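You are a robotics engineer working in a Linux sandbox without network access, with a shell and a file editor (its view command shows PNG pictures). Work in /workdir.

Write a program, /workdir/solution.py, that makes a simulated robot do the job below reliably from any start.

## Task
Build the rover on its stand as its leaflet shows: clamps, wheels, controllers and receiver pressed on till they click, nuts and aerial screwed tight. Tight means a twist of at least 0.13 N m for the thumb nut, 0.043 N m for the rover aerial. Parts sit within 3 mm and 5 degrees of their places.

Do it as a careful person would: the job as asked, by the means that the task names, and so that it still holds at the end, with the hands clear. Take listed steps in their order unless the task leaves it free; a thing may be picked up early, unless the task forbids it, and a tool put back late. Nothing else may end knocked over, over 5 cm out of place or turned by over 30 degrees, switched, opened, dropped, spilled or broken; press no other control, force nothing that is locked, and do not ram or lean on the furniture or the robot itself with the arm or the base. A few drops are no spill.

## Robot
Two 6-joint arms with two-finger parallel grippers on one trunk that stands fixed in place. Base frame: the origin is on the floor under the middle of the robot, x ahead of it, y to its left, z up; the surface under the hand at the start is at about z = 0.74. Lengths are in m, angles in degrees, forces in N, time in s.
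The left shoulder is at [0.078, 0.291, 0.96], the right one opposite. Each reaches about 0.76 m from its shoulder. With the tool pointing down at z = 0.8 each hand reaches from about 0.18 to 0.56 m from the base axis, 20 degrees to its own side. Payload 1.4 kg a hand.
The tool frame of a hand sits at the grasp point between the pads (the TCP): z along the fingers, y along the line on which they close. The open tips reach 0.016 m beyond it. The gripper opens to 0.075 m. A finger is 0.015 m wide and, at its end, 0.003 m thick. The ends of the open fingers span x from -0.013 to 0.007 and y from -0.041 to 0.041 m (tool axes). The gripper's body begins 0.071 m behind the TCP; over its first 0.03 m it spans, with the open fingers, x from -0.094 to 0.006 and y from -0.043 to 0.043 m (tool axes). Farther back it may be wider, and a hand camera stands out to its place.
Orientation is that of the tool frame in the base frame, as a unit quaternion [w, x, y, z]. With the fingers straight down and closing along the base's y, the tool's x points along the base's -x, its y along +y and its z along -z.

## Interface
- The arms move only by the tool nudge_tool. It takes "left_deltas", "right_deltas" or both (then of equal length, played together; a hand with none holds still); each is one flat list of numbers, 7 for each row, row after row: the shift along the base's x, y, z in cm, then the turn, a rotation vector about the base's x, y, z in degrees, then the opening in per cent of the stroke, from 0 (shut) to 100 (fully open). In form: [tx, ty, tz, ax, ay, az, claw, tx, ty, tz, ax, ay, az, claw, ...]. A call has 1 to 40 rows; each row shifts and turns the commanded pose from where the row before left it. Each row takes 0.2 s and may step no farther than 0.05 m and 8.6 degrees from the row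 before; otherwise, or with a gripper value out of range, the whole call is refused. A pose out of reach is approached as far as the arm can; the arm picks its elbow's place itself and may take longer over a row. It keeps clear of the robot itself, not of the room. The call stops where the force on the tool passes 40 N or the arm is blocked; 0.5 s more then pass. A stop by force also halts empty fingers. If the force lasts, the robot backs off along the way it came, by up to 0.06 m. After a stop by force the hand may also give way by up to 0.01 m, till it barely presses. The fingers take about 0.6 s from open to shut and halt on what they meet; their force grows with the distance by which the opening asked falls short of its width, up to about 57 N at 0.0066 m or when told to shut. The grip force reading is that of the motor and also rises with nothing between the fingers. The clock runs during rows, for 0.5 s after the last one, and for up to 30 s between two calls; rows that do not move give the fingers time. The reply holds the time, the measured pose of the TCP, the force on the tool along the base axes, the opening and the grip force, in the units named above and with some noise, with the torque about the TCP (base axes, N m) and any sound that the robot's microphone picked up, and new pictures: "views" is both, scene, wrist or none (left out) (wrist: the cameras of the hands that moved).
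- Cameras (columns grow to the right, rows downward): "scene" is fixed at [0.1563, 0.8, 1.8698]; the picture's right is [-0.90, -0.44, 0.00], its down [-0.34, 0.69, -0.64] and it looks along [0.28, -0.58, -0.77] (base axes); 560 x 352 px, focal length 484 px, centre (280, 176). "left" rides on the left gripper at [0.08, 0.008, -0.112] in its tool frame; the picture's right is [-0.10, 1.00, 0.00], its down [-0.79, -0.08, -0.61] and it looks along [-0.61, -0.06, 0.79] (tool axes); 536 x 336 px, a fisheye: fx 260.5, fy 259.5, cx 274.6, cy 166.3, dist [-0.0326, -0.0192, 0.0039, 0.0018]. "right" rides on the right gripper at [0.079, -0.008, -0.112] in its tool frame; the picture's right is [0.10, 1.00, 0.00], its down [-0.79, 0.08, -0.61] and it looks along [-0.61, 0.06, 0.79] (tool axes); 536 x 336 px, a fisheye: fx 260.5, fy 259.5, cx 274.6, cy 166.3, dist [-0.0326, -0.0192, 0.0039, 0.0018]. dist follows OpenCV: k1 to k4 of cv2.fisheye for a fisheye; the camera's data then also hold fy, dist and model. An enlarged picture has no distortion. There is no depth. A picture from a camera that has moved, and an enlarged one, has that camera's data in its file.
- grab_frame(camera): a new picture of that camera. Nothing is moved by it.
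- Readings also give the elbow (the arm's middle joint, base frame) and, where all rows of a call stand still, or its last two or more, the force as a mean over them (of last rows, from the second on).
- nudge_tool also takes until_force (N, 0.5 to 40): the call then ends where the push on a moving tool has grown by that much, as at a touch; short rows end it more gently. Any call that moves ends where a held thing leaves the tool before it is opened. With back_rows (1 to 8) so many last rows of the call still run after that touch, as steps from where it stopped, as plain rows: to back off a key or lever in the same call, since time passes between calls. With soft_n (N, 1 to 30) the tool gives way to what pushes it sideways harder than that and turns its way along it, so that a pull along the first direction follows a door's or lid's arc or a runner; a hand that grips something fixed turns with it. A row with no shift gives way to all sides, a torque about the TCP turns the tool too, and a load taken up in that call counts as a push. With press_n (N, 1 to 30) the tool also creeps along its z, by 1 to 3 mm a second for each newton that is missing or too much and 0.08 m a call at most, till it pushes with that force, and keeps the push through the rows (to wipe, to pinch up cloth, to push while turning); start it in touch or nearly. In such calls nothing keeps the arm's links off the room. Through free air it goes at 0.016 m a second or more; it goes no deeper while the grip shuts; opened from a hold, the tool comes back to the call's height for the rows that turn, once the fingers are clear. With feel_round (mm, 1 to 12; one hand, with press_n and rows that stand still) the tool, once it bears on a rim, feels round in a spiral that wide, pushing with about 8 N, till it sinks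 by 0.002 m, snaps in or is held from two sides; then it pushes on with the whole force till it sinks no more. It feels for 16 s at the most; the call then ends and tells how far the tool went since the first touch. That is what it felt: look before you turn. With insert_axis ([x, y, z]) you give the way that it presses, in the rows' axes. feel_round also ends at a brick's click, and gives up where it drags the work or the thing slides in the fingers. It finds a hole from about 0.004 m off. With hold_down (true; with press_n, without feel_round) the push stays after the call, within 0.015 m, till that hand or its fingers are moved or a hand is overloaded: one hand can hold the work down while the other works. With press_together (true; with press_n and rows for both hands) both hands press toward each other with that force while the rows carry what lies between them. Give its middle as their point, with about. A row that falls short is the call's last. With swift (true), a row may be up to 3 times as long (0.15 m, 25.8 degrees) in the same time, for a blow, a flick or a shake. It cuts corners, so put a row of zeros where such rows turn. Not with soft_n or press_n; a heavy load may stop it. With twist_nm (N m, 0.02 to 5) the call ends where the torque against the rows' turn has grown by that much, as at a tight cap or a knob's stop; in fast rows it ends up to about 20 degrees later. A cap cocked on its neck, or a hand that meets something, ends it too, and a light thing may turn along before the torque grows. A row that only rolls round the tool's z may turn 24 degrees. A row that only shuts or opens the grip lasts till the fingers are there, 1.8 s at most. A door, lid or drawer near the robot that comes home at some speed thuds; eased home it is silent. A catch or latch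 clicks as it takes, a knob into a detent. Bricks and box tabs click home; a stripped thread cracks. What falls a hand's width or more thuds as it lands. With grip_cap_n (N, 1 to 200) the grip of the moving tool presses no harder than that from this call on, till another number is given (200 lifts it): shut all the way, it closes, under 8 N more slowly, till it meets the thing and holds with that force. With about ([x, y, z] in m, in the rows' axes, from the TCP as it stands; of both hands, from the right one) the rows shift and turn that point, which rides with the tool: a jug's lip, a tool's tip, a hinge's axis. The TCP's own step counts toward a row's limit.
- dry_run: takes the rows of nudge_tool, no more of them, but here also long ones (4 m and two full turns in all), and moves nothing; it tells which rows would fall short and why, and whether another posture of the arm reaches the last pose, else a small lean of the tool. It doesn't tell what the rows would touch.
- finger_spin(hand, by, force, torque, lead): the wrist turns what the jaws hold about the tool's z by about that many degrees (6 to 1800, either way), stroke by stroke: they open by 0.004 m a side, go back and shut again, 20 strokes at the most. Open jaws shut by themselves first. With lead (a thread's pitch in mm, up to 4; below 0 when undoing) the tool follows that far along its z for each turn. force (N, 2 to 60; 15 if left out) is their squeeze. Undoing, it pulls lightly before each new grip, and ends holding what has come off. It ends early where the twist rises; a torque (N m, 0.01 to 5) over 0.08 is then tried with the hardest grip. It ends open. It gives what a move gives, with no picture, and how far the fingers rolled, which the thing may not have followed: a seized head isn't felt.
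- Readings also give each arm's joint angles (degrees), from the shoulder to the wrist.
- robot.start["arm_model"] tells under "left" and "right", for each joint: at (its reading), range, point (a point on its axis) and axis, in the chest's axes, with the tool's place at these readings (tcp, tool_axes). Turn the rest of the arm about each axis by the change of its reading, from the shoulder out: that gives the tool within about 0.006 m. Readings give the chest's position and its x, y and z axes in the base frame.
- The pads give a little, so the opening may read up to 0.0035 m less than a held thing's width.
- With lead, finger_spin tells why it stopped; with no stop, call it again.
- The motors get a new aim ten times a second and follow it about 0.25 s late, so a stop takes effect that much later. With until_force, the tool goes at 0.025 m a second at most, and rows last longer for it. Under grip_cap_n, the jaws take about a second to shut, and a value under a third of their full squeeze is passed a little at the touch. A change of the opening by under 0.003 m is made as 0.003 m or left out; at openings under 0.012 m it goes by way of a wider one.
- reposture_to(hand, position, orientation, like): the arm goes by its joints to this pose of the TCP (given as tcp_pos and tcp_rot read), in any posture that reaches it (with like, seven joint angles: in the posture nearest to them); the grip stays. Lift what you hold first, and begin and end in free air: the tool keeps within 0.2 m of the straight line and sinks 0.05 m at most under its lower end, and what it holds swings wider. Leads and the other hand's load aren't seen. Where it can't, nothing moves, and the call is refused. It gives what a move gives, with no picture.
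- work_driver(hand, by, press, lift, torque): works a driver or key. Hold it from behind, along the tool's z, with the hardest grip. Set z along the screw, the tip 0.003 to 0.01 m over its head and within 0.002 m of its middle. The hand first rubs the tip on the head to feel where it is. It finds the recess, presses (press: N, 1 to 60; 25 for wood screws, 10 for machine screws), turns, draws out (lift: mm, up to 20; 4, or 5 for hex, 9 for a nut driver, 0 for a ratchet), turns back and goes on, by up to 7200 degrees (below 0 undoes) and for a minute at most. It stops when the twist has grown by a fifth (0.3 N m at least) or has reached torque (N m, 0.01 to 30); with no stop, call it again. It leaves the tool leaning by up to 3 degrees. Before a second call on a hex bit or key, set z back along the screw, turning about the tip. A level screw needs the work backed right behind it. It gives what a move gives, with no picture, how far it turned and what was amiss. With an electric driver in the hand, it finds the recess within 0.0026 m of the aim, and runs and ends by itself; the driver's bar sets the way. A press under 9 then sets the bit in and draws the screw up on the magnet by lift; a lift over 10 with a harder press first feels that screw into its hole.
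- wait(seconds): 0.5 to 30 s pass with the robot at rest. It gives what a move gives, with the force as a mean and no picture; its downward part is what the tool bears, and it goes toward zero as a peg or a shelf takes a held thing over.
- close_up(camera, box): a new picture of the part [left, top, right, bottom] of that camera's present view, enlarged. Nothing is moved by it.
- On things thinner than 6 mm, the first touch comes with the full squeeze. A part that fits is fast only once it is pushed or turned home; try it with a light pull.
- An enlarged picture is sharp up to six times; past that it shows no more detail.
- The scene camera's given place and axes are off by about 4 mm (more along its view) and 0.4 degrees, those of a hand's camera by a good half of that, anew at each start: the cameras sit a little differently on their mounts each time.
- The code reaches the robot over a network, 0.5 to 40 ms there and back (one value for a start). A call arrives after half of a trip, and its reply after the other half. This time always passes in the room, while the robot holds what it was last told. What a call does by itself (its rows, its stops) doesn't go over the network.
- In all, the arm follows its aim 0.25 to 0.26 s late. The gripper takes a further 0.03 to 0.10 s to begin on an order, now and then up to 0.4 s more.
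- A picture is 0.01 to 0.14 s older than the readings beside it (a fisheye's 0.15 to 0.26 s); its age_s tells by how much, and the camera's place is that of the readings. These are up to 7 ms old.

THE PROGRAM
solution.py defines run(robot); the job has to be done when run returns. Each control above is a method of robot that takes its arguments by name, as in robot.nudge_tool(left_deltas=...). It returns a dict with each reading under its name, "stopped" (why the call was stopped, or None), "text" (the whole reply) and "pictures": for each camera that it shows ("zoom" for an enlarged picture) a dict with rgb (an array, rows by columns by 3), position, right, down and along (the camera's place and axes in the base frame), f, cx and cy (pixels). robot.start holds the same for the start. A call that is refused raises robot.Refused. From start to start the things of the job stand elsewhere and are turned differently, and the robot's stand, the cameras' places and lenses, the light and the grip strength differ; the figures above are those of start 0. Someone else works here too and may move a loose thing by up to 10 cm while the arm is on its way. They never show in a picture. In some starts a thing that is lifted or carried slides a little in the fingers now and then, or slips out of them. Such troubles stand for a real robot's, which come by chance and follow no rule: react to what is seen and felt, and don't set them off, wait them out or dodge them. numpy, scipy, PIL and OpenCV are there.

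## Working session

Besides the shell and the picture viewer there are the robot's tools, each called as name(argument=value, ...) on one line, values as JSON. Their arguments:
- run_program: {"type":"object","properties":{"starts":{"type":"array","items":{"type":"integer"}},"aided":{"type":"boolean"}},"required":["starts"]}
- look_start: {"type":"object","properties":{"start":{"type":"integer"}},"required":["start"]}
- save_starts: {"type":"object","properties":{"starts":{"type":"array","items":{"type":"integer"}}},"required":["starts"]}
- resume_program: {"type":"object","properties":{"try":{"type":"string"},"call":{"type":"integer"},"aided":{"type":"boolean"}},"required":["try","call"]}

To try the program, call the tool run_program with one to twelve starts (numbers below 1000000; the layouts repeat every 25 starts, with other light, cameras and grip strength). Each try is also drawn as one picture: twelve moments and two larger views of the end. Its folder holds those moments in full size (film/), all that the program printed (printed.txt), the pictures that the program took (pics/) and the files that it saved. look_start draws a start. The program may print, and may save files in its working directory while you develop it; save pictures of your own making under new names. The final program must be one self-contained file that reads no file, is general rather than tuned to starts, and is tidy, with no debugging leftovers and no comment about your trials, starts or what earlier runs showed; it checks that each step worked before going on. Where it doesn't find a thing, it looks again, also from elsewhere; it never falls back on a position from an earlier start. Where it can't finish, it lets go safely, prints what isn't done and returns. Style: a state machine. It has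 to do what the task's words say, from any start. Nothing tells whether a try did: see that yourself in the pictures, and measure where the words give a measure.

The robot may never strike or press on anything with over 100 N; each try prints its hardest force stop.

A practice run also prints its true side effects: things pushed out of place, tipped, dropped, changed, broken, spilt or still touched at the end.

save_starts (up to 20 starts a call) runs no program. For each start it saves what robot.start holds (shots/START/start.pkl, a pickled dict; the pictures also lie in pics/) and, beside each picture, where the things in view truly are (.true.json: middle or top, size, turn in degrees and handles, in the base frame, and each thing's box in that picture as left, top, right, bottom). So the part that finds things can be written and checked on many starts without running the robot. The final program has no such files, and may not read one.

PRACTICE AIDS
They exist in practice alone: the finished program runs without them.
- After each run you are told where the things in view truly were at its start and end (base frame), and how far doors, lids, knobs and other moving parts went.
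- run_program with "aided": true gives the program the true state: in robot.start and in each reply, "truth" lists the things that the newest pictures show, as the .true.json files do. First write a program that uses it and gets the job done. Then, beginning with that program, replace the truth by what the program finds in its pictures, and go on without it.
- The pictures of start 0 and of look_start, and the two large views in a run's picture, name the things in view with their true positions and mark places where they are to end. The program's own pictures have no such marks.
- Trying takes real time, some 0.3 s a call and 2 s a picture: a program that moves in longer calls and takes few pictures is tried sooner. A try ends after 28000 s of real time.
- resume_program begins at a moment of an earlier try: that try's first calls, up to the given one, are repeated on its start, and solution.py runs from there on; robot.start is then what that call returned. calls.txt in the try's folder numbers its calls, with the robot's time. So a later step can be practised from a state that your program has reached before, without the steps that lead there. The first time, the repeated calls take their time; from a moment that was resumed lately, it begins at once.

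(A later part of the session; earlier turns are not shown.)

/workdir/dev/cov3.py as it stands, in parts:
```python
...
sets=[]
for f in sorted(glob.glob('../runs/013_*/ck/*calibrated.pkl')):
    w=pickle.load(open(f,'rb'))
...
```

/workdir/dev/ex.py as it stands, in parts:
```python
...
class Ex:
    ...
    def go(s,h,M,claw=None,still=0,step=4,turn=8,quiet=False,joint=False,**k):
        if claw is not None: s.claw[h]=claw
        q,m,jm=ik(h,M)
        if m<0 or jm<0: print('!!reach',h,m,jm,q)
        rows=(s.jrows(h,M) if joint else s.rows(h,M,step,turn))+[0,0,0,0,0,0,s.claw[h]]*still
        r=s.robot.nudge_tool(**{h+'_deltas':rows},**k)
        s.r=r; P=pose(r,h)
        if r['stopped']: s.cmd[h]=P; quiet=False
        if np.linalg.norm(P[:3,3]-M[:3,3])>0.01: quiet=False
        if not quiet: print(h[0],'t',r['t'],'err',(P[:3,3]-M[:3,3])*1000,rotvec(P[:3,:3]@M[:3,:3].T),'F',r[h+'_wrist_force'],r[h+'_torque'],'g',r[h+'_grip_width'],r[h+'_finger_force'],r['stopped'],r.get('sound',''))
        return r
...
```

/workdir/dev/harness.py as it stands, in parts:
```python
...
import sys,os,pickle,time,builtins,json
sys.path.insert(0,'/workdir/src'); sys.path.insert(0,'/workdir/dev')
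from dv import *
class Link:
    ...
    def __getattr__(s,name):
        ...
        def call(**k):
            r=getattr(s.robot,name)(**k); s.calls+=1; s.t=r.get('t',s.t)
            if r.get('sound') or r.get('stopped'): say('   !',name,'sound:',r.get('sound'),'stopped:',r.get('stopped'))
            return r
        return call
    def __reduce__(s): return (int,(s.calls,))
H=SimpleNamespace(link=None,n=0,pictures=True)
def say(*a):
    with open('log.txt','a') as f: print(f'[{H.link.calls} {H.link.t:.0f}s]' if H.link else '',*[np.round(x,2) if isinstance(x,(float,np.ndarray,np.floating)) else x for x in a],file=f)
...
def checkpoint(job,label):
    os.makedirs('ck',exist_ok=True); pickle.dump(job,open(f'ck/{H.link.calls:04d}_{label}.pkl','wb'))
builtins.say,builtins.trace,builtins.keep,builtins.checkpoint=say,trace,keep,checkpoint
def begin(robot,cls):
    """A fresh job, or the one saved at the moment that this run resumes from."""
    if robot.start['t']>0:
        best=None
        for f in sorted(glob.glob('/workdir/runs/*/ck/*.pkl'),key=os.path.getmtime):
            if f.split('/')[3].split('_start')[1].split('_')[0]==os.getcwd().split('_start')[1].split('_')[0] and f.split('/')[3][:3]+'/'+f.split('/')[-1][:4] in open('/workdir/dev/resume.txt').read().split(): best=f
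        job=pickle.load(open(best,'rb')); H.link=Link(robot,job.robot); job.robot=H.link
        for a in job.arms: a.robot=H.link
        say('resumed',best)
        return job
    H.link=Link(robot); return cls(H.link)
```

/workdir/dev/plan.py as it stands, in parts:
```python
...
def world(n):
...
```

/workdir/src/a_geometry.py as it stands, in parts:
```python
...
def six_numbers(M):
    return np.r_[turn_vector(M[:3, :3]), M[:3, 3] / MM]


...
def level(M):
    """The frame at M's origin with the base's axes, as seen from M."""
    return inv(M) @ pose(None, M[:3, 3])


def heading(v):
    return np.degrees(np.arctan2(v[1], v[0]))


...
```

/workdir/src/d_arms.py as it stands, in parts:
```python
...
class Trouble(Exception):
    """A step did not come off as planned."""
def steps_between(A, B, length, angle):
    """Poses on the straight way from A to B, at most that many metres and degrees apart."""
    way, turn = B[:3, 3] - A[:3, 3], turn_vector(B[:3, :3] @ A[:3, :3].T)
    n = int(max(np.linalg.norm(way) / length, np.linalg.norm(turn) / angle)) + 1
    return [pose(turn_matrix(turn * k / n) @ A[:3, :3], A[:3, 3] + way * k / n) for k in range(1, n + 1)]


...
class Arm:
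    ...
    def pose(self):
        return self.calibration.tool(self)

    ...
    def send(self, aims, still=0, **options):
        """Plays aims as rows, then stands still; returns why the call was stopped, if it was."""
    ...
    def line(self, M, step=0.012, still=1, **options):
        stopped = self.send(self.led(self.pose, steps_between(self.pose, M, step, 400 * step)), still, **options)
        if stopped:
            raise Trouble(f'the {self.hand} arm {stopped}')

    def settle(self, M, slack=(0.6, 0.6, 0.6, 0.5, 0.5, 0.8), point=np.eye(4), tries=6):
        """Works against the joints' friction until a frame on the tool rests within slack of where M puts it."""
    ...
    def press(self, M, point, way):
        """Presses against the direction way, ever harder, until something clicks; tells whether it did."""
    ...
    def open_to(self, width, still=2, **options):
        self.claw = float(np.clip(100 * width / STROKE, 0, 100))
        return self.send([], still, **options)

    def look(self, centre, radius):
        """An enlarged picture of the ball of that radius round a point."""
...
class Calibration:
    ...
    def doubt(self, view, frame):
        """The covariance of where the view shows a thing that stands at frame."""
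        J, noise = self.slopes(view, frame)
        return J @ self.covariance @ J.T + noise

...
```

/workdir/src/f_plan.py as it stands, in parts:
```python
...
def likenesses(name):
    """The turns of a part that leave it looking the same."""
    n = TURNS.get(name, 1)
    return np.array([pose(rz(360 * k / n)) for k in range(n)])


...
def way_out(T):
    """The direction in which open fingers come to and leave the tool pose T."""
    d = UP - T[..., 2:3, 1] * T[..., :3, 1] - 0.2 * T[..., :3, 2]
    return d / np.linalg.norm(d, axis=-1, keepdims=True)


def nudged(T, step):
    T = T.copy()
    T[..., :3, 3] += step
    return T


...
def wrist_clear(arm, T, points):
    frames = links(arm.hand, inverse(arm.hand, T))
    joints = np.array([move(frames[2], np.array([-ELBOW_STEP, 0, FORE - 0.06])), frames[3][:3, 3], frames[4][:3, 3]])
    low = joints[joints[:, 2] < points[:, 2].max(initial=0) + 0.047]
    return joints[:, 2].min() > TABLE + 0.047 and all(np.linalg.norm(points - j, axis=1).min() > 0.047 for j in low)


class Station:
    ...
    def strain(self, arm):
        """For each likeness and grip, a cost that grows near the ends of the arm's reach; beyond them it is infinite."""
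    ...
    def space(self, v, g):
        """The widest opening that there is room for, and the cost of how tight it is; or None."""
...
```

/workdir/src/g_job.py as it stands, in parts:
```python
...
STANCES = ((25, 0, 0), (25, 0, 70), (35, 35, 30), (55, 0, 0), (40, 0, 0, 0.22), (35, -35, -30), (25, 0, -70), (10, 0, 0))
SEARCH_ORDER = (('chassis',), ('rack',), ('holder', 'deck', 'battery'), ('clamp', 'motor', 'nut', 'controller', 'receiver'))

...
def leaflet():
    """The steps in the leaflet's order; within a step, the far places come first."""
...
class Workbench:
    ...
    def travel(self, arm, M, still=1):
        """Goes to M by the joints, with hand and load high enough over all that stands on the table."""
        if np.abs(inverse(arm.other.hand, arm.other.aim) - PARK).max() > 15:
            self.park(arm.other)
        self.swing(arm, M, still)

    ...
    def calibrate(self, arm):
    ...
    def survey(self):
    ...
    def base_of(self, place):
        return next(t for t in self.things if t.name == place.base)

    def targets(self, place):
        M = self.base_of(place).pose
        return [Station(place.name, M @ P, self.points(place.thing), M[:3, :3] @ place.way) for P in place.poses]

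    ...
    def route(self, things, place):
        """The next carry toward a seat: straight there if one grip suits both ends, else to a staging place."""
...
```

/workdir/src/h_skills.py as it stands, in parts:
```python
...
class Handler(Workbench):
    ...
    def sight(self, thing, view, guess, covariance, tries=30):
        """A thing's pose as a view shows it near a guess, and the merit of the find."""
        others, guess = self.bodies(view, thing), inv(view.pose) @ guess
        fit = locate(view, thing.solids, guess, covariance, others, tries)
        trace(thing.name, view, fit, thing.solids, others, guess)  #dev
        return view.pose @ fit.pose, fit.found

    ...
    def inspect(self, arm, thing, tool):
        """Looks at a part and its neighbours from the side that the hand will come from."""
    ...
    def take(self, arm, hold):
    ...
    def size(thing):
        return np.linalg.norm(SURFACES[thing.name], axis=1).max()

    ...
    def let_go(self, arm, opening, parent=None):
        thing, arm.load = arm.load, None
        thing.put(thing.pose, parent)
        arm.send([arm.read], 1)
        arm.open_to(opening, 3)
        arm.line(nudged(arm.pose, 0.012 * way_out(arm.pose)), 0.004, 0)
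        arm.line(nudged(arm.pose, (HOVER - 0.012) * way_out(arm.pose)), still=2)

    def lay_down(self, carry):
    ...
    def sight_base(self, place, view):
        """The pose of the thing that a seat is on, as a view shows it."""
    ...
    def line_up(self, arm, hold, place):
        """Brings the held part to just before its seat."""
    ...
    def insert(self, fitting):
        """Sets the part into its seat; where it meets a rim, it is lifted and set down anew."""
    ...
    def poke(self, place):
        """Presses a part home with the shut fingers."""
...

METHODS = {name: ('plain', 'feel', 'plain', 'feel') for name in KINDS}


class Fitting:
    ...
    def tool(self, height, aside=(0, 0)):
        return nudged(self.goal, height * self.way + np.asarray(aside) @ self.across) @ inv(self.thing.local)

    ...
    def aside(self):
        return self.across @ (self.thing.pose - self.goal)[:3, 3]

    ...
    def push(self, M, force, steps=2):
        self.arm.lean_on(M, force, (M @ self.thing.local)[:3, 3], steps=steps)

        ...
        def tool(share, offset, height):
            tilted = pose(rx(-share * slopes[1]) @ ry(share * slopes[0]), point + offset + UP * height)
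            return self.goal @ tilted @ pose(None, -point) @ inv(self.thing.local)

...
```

```bash
cd /workdir; python - <<'EOF'
p='src/h_skills.py'; s=open(p).read()
s=s.replace('''

METHODS = {''','''
    def arc(self, place):
        """An arm, its tool poses along the longest clockwise turn of a part on its stud, and the room to open."""
        station = self.targets(place)[0]
        count, best = TURNS[place.name], (0, None, None)

        def longest(free):
            runs = [[(v - k) % count for k in range(count) if all(free[(v - j) % count] for j in range(k + 1))]
                    for v in range(count) if free[v]]
            return max(runs, key=len, default=[])

        options = [(longest(station.strain(arm)[:, g] < 0.8), arm, g) for arm in self.arms for g in range(len(GRIPS[place.name]))]
        for run, arm, g in sorted(options, key=lambda option: -len(option[0])):
            if len(run) > best[0]:
                run = longest([v in run and bool(station.space(v, g)) and station.space(v, g)[1] < 0.8
                               and wrist_clear(arm, station.tools[v, g], station.around) for v in range(count)])
                best = max(best, (len(run), arm, station.tools[run, g]), key=lambda b: b[0])
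        if best[0] < 3:
            raise Trouble(f'there is no room to turn the {place.name}')
        return best[1:]


METHODS = {''')
open(p,'w').write(s)
p='dev/harness.py'; s=open(p).read()
s=s.replace("            return r\n","            if r.get('truth'): H.truth=r['truth']\n            return r\n")
s=s.replace("H=SimpleNamespace(link=None,","H=SimpleNamespace(truth=[],link=None,")
s=s.replace("def begin(","""def start_no(): return int(os.getcwd().split('_start')[1].split('_')[0].split('/')[0])
def truth(*names):
    for t in H.truth:
        if any(n in str(t.get('name')) for n in names): say('   TRUTH',{k:v for k,v in t.items() if k not in('size','box','handles','boxes')})
def begin(""")
open(p,'w').write(s)
EOF
cat shots/3/pics/*scene*.true.json | head -c 900
cat > solution.py <<'EOF'
import sys; sys.path.insert(0,'/workdir/dev')
from harness import *
from h_skills import *
import h_skills, traceback
STEPS={3:[0,1,4,6,7],9:[2,3,5,8,9],4:[2,3,5,8,9],5:[11,13,17,12],8:[10,11,14,15,16],2:[11,14,15,16,17]}
def check(w,arm,p):
    t=p.thing; home=w.base_of(p).pose@p.home
    view=arm.look(home[:3,3],0.03+w.size(t)); B=w.sight_base(p,view); home=B@p.home
    M,f=w.sight(t,view,B@inv(w.base_of(p).pose)@t.pose,doubt([2,2,2,2,2,3],level(home)))
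    L=likenesses(p.name); k=np.argmin([np.abs(six_numbers(inv(home@l)@M)[:3]).max() for l in L])
    say('RESULT',p.name,gap(home@L[k],M),f); truth(p.name,'deck')
    t.put(w.base_of(p).pose@inv(B)@M,w.chassis)
    return gap(home@L[k],M)
def screw(w,p):
    arm,tools=w.arc(p); t=p.thing; home=w.base_of(p).pose@p.home; width=GRIPS[p.name][0].width
    say('ARC',arm.hand,len(tools),np.degrees(np.arccos(-tools[0][2,2])),[round(heading(T[:,2])) for T in tools])
    h=(t.pose-home)[2,3]; arm.claw=100*(width+0.008)/STROKE
    w.travel(arm,nudged(tools[0],UP*h+0.03*way_out(tools[0])),2)
    B=w.sight_base(p,arm.look(home[:3,3],0.1)); tools=B@inv(w.base_of(p).pose)@tools
    caps=[8]*40; down=0
    for i in range(40):
        arm.line(nudged(tools[0],UP*h),0.008); arm.settle(nudged(tools[0],UP*h),(2,2,2,1.2,1.2,1.2),tries=2)
        cap=8 if down<2 else (8,8,11,15,20,27,36,48,57,57)[down]
        if p.name=='aerial' and down>=2: cap=(6,6,6,8,11,15,20,27,36,57)[down]
        arm.open_to(0,3,grip_cap_n=cap); g=gap(nudged(tools[0],UP*h),arm.pose); T0=arm.torque
        path=[nudged(P,UP*(h-0.0015)) for A,B in zip(tools,tools[1:]) for P in steps_between(A,B,1,8)]
        half=len(path)//2
        st=arm.send(arm.led(arm.pose,path[:half])); T1=arm.torque; F1=arm.force
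        st=arm.send(arm.led(arm.pose,path[half:])); T2=arm.torque
        say('STROKE',i,'cap',cap,'w',arm.width*1000,arm.reply[arm.hand+'_finger_force'],'at',g,'end',gap(nudged(tools[-1],UP*h),arm.pose),'T',T0,T1,T2,'F',F1,arm.force,st)
        arm.open_to(width+0.008,2)
        arm.send(arm.led(arm.pose,[nudged(P,UP*(h+0.001)) for P in path[::-1]]),1); say('   back T',arm.torque)
        g=check(w,arm,p); h=g[5]*MM
        if h<0.9*MM or down: down+=1
        if down>=10 or 'crack' in arm.heard: break
    arm.line(nudged(arm.pose,UP*0.04 if p.name=='nut' else 0.05*way_out(arm.pose)))
def run(robot):
    w=begin(robot,Handler); n=start_no()
    if n==8:
        for k in ('battery','controller','receiver'): METHODS[k]=('tip','tip','feel')
    if not w.things:
        w.survey()
        for a in w.arms: say('calibrated',w.calibrate(a),a.calibration.x)
        w.seats=leaflet()
        checkpoint(w,'calibrated')
    for i in STEPS[n]:
      p=w.seats[i]
      if p.done: continue
      try:
        for k in range(4):
            loose=[t for t in w.things if t.name==p.name and t.parent is None]
            t0=time.process_time(); c=w.route(loose,p); t=c.take.thing
            say('ROUTE',p.name,c.arm.hand,c.take.width*1000,c.staged,c.cost,t.pose[:3,3]*1000,time.process_time()-t0)
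            say('inspect',w.inspect(c.arm,t,c.take.tool))
            c=w.route([t],p)
            w.take(c.arm,c.take)
            if not c.staged: break
            w.lay_down(c)
        a=c.arm; p.thing=t
        f=w.line_up(a,c.leave,p); checkpoint(w,'lined'); w.fitting=f; w.carry=c
        w.insert(f)
        if p.finish=='click': say('CLICK',a.press(f.tool(0,f.aside()),f.goal[:3,3],f.way))
        else: f.push(a.pose,-2*f.way)
        if p.finish=='screw':
            base=a.pose; at=pose(None,t.pose[:3,3])
            a.send(a.led(a.pose,[nudged(at@pose(rz(-k))@inv(at)@base,-UP*0.002) for k in range(5,31,5)]),1)
        w.let_go(a,c.leave.opening,w.chassis)
        g=check(w,a,p); checkpoint(w,p.name)
        if p.finish=='poke' or p.finish=='click' and 'click' not in a.heard:
            a,ok=w.poke(p); say('POKE',ok); t.put(w.base_of(p).pose@p.home,w.chassis); check(w,a,p)
        if p.finish=='screw': screw(w,p)
        p.done=True; checkpoint(w,p.name+'_done')
      except Exception as e:
        say('TROUBLE',traceback.format_exc())
        if any(a.load for a in w.arms): return
EOF
cd dev; cat > t1.py <<'EOF'
from plan import *
from h_skills import *
for n in (3,8):
    w=world(n); w.__class__=Handler; L=leaflet()
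    for p in L:
        ts=[t for t in w.things if t.name==p.name and t.parent is None]
        if not ts: continue
        p.thing=ts[0]; ts[0].put(w.base_of(p).pose@p.home,w.chassis)
        if p.finish=='screw':
            t0=time.time(); arm,tools=w.arc(p); print(p.name,arm.hand,len(tools),round(np.degrees(np.arccos(-tools[0][2,2]))),[round(heading(T[:,0])) for T in tools],time.time()-t0)
EOF
python t1.py
```

```text
{"time_s": 0.0, "things": [{"name": "gear motor", "centre": [0.349, 0.1, 0.75], "size": [0.02, 0.02, 0.057], "yaw": 85.0, "tilt": 90, "foot_top_z": [0.74, 0.76], "box": [297, 224, 310, 241]}, {"name": "gear motor", "centre": [0.387, -0.129, 0.75], "size": [0.02, 0.02, 0.057], "yaw": 82.0, "tilt": 90, "foot_top_z": [0.74, 0.76], "box": [316, 177, 322, 187]}, {"name": "gear motor", "centre": [0.531, 0.198, 0.75], "size": [0.02, 0.02, 0.057], "yaw": 92.0, "tilt": 90, "foot_top_z": [0.74, 0.76], "box": [219, 228, 233, 245]}, {"name": "gear motor", "centre": [0.47, -0.152, 0.75], "size": [0.02, 0.02, 0.057], "yaw": 60.0, "tilt": 90, "foot_top_z": [0.74, 0.76], "box": [288, 167, 295, 174]}, {"name": "rover battery", "centre": [0.444, -0.048, 0.749], "size": [0.035, 0.07, 0.019], "yaw": -179.0, "tilt": 0, "foot_top_z": [0.74, 0.759], "box": [282, 186, 297, 201]}, {"name": "rover deck", "centre"nut left 8 45 [-150, -165, 180, 165, 150, 135, 120, 105] 0.24300718307495117
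nut left 11 30 [-135, -150, -165, 180, 165, 150, 135, 120, 105, 90, 75] 0.2638735771179199
aerial left 7 50 [-165, 180, 165, 150, 135, 120, 105] 0.4508492946624756
nut right 8 55 [-105, -120, -135, -150, -165, 180, 165, 150] 0.24849343299865723
nut right 10 30 [-90, -105, -120, -135, -150, -165, 180, 165, 150, 135] 0.15458106994628906
aerial right 5 45 [-135, -150, -165, 180, 165] 0.38146495819091797
```

run_program(starts=[3,9,4,5,8,2], aided=true)

```text
start 3: the program ran to its end; ended at 234 s after 125 calls; force stops 0; side effects: rover chassis is still touched; rover motor2 is still touched; picture: runs/015_start3/film.png
truly, at the start (base frame, m): gear motor middle [0.349, 0.1, 0.75], turned 85.0 degrees; gear motor middle [0.387, -0.129, 0.75], turned 82.0 degrees; gear motor middle [0.531, 0.198, 0.75], turned 92.0 degrees; gear motor middle [0.47, -0.152, 0.75], turned 60.0 degrees; rover battery middle [0.444, -0.048, 0.749], turned -179.0 degrees; rover deck middle [0.492, -0.45, 0.747], turned -154.0 degrees; rover wheel middle [0.617, 0.195, 0.772], turned 136.0 degrees; rover wheel middle [0.483, -0.232, 0.772], turned 104.0 degrees; rover wheel middle [0.597, 0.243, 0.772], turned 136.0 degrees; rover wheel middle [0.48, -0.284, 0.772], turned 104.0 degrees; motor clamp middle [0.442, 0.224, 0.748], turned -145.0 degrees; thumb nut middle [0.412, 0.044, 0.746], turned 41.0 degrees; motor clamp middle [0.579, -0.237, 0.753], turned 98.0 degrees; thumb nut middle [0.671, -0.315, 0.746], turned 86.0 degrees; motor controller middle [0.644, -0.144, 0.748], turned 145.0 degrees; motor controller middle [0.48, 0.115, 0.748], turned -38.0 degrees
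truly, at the end (base frame, m): gear motor middle [0.349, 0.1, 0.75], turned 85.0 degrees; gear motor middle [0.614, -0.009, 0.793], turned 92.0 degrees; gear motor middle [0.612, 0.061, 0.783], turned -53.0 degrees; gear motor middle [0.47, -0.152, 0.75], turned 60.0 degrees; rover battery middle [0.444, -0.048, 0.749], turned -179.0 degrees; rover deck middle [0.492, -0.45, 0.747], turned -154.0 degrees; rover wheel middle [0.617, 0.195, 0.772], turned 136.0 degrees; rover wheel middle [0.483, -0.232, 0.772], turned 104.0 degrees; rover wheel middle [0.597, 0.243, 0.772], turned 136.0 degrees; rover wheel middle [0.48, -0.284, 0.772], turned 104.0 degrees; motor clamp middle [0.442, 0.224, 0.748], turned -145.0 degrees; thumb nut middle [0.412, 0.044, 0.746], turned 41.0 degrees; motor clamp middle [0.579, -0.237, 0.753], turned 98.0 degrees; thumb nut middle [0.671, -0.315, 0.746], turned 86.0 degrees; motor controller middle [0.48, 0.115, 0.748], turned -38.0 degrees; rover receiver middle [0.325, 0.294, 0.747], turned -100.0 degrees

start 9: the program ran to its end; ended at 340 s after 222 calls; force stops 0; side effects: none; picture: runs/015_start9/film.png
truly, at the start (base frame, m): gear motor middle [0.512, 0.066, 0.75], turned 104.0 degrees; gear motor middle [0.641, -0.304, 0.75], turned 53.0 degrees; gear motor middle [0.611, 0.0, 0.75], turned 63.0 degrees; gear motor middle [0.548, -0.253, 0.75], turned 113.0 degrees; rover battery middle [0.742, -0.037, 0.749], turned -6.0 degrees; rover deck middle [0.49, -0.519, 0.747], turned -88.0 degrees; rover wheel middle [0.519, 0.139, 0.772], turned 111.0 degrees; rover wheel middle [0.531, -0.374, 0.772], turned 104.0 degrees; rover wheel middle [0.521, 0.191, 0.772], turned 111.0 degrees;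 rover wheel middle [0.529, -0.426, 0.772], turned 104.0 degrees; motor clamp middle [0.432, 0.205, 0.748], turned -91.0 degrees; thumb nut middle [0.493, 0.271, 0.746], turned -95.0 degrees; motor clamp middle [0.441, -0.309, 0.748], turned 61.0 degrees; thumb nut middle [0.572, -0.604, 0.746], turned -49.0 degrees; motor controller middle [0.734, 0.074, 0.748], turned -112.0 degrees; motor controller middle [0.463, -0.114, 0.748], turned 112.0 degrees
truly, at the end (base frame, m): gear motor middle [0.537, -0.158, 0.783], turned 178.0 degrees; gear motor middle [0.641, -0.304, 0.75], turned 53.0 degrees; gear motor middle [0.611, 0.0, 0.75], turned 63.0 degrees; gear motor middle [0.539, -0.089, 0.783], turned 1.0 degrees; rover battery middle [0.742, -0.037, 0.749], turned -6.0 degrees; rover deck middle [0.49, -0.519, 0.747], turned -88.0 degrees; rover wheel middle [0.526, -0.028, 0.75], turned 36.0 degrees; rover wheel middle [0.466, -0.202, 0.768], turned -10.0 degrees; rover wheel middle [0.521, 0.194, 0.773], turned 173.0 degrees; rover wheel middle [0.53, -0.427, 0.772], turned 105.0 degrees; motor clamp middle [0.412, 0.264, 0.748], turned -91.0 degrees; thumb nut middle [0.493, 0.271, 0.746], turned -95.0 degrees; motor clamp middle [0.441, -0.309, 0.748], turned 61.0 degrees; thumb nut middle [0.572, -0.604, 0.746], turned -49.0 degrees; motor controller middle [0.734, 0.074, 0.748], turned -112.0 degrees; motor controller middle [0.463, -0.114, 0.748], turned 112.0 degrees

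start 4: the program ran to its end; ended at 252 s after 140 calls; force stops 0; side effects: rover chassis is still touched; rover motor2 is still touched; picture: runs/015_start4/film.png
truly, at the start (base frame, m): gear motor middle [0.424, 0.116, 0.75], turned 88.0 degrees; gear motor middle [0.574, -0.158, 0.75], turned 83.0 degrees; gear motor middle [0.517, 0.161, 0.75], turned 107.0 degrees; gear motor middle [0.507, -0.172, 0.75], turned 63.0 degrees; rover battery middle [0.622, 0.163, 0.749], turned 60.0 degrees; rover deck middle [0.585, -0.388, 0.747], turned -97.0 degrees; rover wheel middle [0.507, 0.292, 0.772], turned 116.0 degrees; rover wheel middle [0.495, -0.257, 0.772], turned 105.0 degrees; rover wheel middle [0.504, 0.344, 0.772], turned 116.0 degrees; rover wheel middle [0.494, -0.309, 0.772], turned 105.0 degrees; motor clamp middle [0.72, 0.424, 0.748], turned -152.0 degrees; thumb nut middle [0.359, 0.347, 0.746], turned -83.0 degrees; motor clamp middle [0.319, -0.202, 0.748], turned 87.0 degrees; thumb nut middle [0.561, -0.507, 0.746], turned -117.0 degrees; motor controller middle [0.371, -0.354, 0.748], turned 104.0 degrees; motor controller middle [0.659, -0.18, 0.748], turned 118.0 degrees
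truly, at the end (base frame, m): gear motor middle [0.49, 0.06, 0.787], turned -5.0 degrees; gear motor middle [0.487, -0.009, 0.796], turned 142.0 degrees; gear motor middle [0.517, 0.161, 0.75], turned 107.0 degrees; gear motor middle [0.507, -0.172, 0.75], turned 63.0 degrees; rover battery middle [0.622, 0.163, 0.749], turned 60.0 degrees; rover deck middle [0.585, -0.388, 0.747], turned -97.0 degrees; rover wheel middle [0.507, 0.292, 0.772], turned 116.0 degrees; rover wheel middle [0.495, -0.257, 0.772], turned 105.0 degrees; rover wheel middle [0.504, 0.344, 0.772], turned 116.0 degrees; rover wheel middle [0.494, -0.309, 0.772], turned 105.0 degrees; motor clamp middle [0.72, 0.424, 0.748], turned -152.0 degrees; thumb nut middle [0.359, 0.347, 0.746], turned -83.0 degrees; motor clamp middle [0.319, -0.202, 0.748], turned 87.0 degrees; thumb nut middle [0.561, -0.507, 0.746], turned -117.0 degrees; motor controller middle [0.371, -0.354, 0.748], turned 104.0 degrees; motor controller middle [0.659, -0.18, 0.748], turned 118.0 degrees

start 5: the program ran to its end; ended at 907 s after 498 calls; force stops 0; side effects: none; picture: runs/015_start5/film.png
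truly, at the start (base frame, m): gear motor middle [0.455, -0.025, 0.75], turned 87.0 degrees; gear motor middle [0.35, -0.228, 0.75], turned 117.0 degrees; gear motor middle [0.523, 0.0, 0.75], turned 75.0 degrees; gear motor middle [0.568, -0.366, 0.75], turned 120.0 degrees; rover battery middle [0.393, -0.072, 0.749], turned -159.0 degrees; rover deck middle [0.432, -0.662, 0.747], turned -30.0 degrees; rover wheel middle [0.478, 0.083, 0.772], turned 111.0 degrees; rover wheel middle [0.542, -0.442, 0.772], turned 97.0 degrees; rover wheel middle [0.48, 0.135, 0.772], turned 111.0 degrees; rover wheel middle [0.534, -0.494, 0.772], turned 97.0 degrees; motor clamp middle [0.67, 0.104, 0.748], turned -85.0 degrees; thumb nut middle [0.579, -0.052, 0.746], turned 51.0 degrees; motor clamp middle [0.659, -0.315, 0.748], turned -163.0 degrees; thumb nut middle [0.455, -0.334, 0.746], turned 85.0 degrees; motor controller middle [0.448, -0.499, 0.748], turned -179.0 degrees; motor controller middle [0.589, -0.268, 0.748], turned -103.0 degrees
truly, at the end (base frame, m): gear motor middle [0.455, -0.025, 0.75], turned 87.0 degrees; gear motor middle [0.35, -0.228, 0.75], turned 117.0 degrees; gear motor middle [0.523, 0.0, 0.75], turned 75.0 degrees; gear motor middle [0.568, -0.366, 0.75], turned 120.0 degrees; rover battery middle [0.393, -0.072, 0.749], turned -159.0 degrees; rover deck middle [0.551, -0.175, 0.813], turned -90.0 degrees; rover wheel middle [0.478, 0.083, 0.772], turned 111.0 degrees; rover wheel middle [0.542, -0.442, 0.772], turned 97.0 degrees; rover wheel middle [0.48, 0.135, 0.772], turned 111.0 degrees; rover wheel middle [0.534, -0.494, 0.772], turned 97.0 degrees; motor clamp middle [0.67, 0.104, 0.748], turned -85.0 degrees; thumb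 nut middle [0.594, -0.176, 0.815], turned 1.0 degrees; motor clamp middle [0.659, -0.315, 0.748], turned -163.0 degrees; thumb nut middle [0.507, -0.175, 0.815], turned 1.0 degrees; motor controller middle [0.448, -0.499, 0.748], turned -179.0 degrees; motor controller middle [0.589, -0.268, 0.748], turned -103.0 degrees

start 8: the program ran to its end; ended at 397 s after 244 calls; force stops 0; side effects: none; picture: runs/015_start8/film.png
truly, at the start (base frame, m): gear motor middle [0.518, 0.025, 0.75], turned 62.0 degrees; gear motor middle [0.523, -0.301, 0.75], turned 94.0 degrees; gear motor middle [0.67, 0.026, 0.75], turned 120.0 degrees; gear motor middle [0.575, -0.267, 0.75], turned 111.0 degrees; rover battery middle [0.687, -0.279, 0.749], turned 83.0 degrees; rover deck middle [0.452, -0.57, 0.747], turned 51.0 degrees; rover wheel middle [0.561, 0.156, 0.772], turned 115.0 degrees; rover wheel middle [0.548, -0.389, 0.772], turned 108.0 degrees; rover wheel middle [0.559, 0.208, 0.772], turned 115.0 degrees; rover wheel middle [0.549, -0.441, 0.772], turned 108.0 degrees; motor clamp middle [0.41, -0.12, 0.748], turned 1.0 degrees; thumb nut middle [0.351, 0.201, 0.746], turned -54.0 degrees; motor clamp middle [0.426, -0.299, 0.748], turned 177.0 degrees; thumb nut middle [0.42, -0.393, 0.746], turned -179.0 degrees; motor controller middle [0.485, -0.214, 0.748], turned 143.0 degrees; motor controller middle [0.735, -0.099, 0.748], turned -59.0 degrees
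truly, at the end (base frame, m): gear motor middle [0.518, 0.025, 0.75], turned 62.0 degrees; gear motor middle [0.523, -0.301, 0.75], turned 94.0 degrees; gear motor middle [0.67, 0.026, 0.75], turned 120.0 degrees; gear motor middle [0.575, -0.267, 0.75], turned 111.0 degrees; rover battery middle [0.6, -0.124, 0.782], turned 90.0 degrees; rover deck middle [0.6, -0.125, 0.813], turned -91.0 degrees; rover wheel middle [0.561, 0.156, 0.772], turned 115.0 degrees; rover wheel middle [0.548, -0.389, 0.772], turned 108.0 degrees; rover wheel middle [0.559, 0.208, 0.772], turned 115.0 degrees; rover wheel middle [0.549, -0.441, 0.772], turned 108.0 degrees; motor clamp middle [0.41, -0.12, 0.748], turned 1.0 degrees; thumb nut middle [0.351, 0.201, 0.746], turned -54.0 degrees; motor clamp middle [0.426, -0.299, 0.748], turned 177.0 degrees; thumb nut middle [0.42, -0.393, 0.746], turned -179.0 degrees; motor controller middle [0.486, -0.214, 0.748], turned 143.0 degrees; motor controller middle [0.735, -0.099, 0.748], turned -59.0 degrees

start 2: the program ran to its end; ended at 107 s after 51 calls; force stops 0; side effects: none; picture: runs/015_start2/film.png
truly, at the start (base frame, m): gear motor middle [0.478, 0.09, 0.75], turned 60.0 degrees; gear motor middle [0.463, -0.251, 0.75], turned 81.0 degrees; gear motor middle [0.532, 0.097, 0.75], turned 98.0 degrees; gear motor middle [0.627, -0.216, 0.75], turned 100.0 degrees; rover battery middle [0.474, -0.019, 0.749], turned 60.0 degrees; rover deck middle [0.738, -0.524, 0.747], turned -142.0 degrees; rover wheel middle [0.514, 0.189, 0.772], turned 112.0 degrees; rover wheel middle [0.528, -0.326, 0.772], turned 106.0 degrees; rover wheel middle [0.516, 0.241, 0.772], turned 112.0 degrees;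 rover wheel middle [0.529, -0.378, 0.772], turned 106.0 degrees; motor clamp middle [0.331, 0.207, 0.748], turned -106.0 degrees; thumb nut middle [0.459, 0.425, 0.746], turned 83.0 degrees; motor clamp middle [0.543, -0.228, 0.748], turned 136.0 degrees; thumb nut middle [0.422, -0.401, 0.746], turned -178.0 degrees; motor controller middle [0.672, 0.099, 0.748], turned 136.0 degrees; motor controller middle [0.709, -0.278, 0.748], turned -32.0 degrees
truly, at the end (base frame, m): gear motor middle [0.478, 0.09, 0.75], turned 60.0 degrees; gear motor middle [0.463, -0.251, 0.75], turned 81.0 degrees; gear motor middle [0.532, 0.097, 0.75], turned 98.0 degrees; gear motor middle [0.627, -0.216, 0.75], turned 100.0 degrees; rover battery middle [0.474, -0.019, 0.749], turned 60.0 degrees; rover deck middle [0.738, -0.524, 0.747], turned -142.0 degrees; rover wheel middle [0.514, 0.189, 0.772], turned 112.0 degrees; rover wheel middle [0.528, -0.326, 0.772], turned 106.0 degrees; rover wheel middle [0.516, 0.241, 0.772], turned 112.0 degrees; rover wheel middle [0.529, -0.378, 0.772], turned 106.0 degrees; motor clamp middle [0.331, 0.207, 0.748], turned -106.0 degrees; thumb nut middle [0.459, 0.425, 0.746], turned 83.0 degrees; motor clamp middle [0.543, -0.228, 0.748], turned 136.0 degrees; thumb nut middle [0.422, -0.401, 0.746], turned -178.0 degrees; motor controller middle [0.672, 0.099, 0.748], turned 136.0 degrees; motor controller middle [0.709, -0.278, 0.748], turned -32.0 degrees
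```

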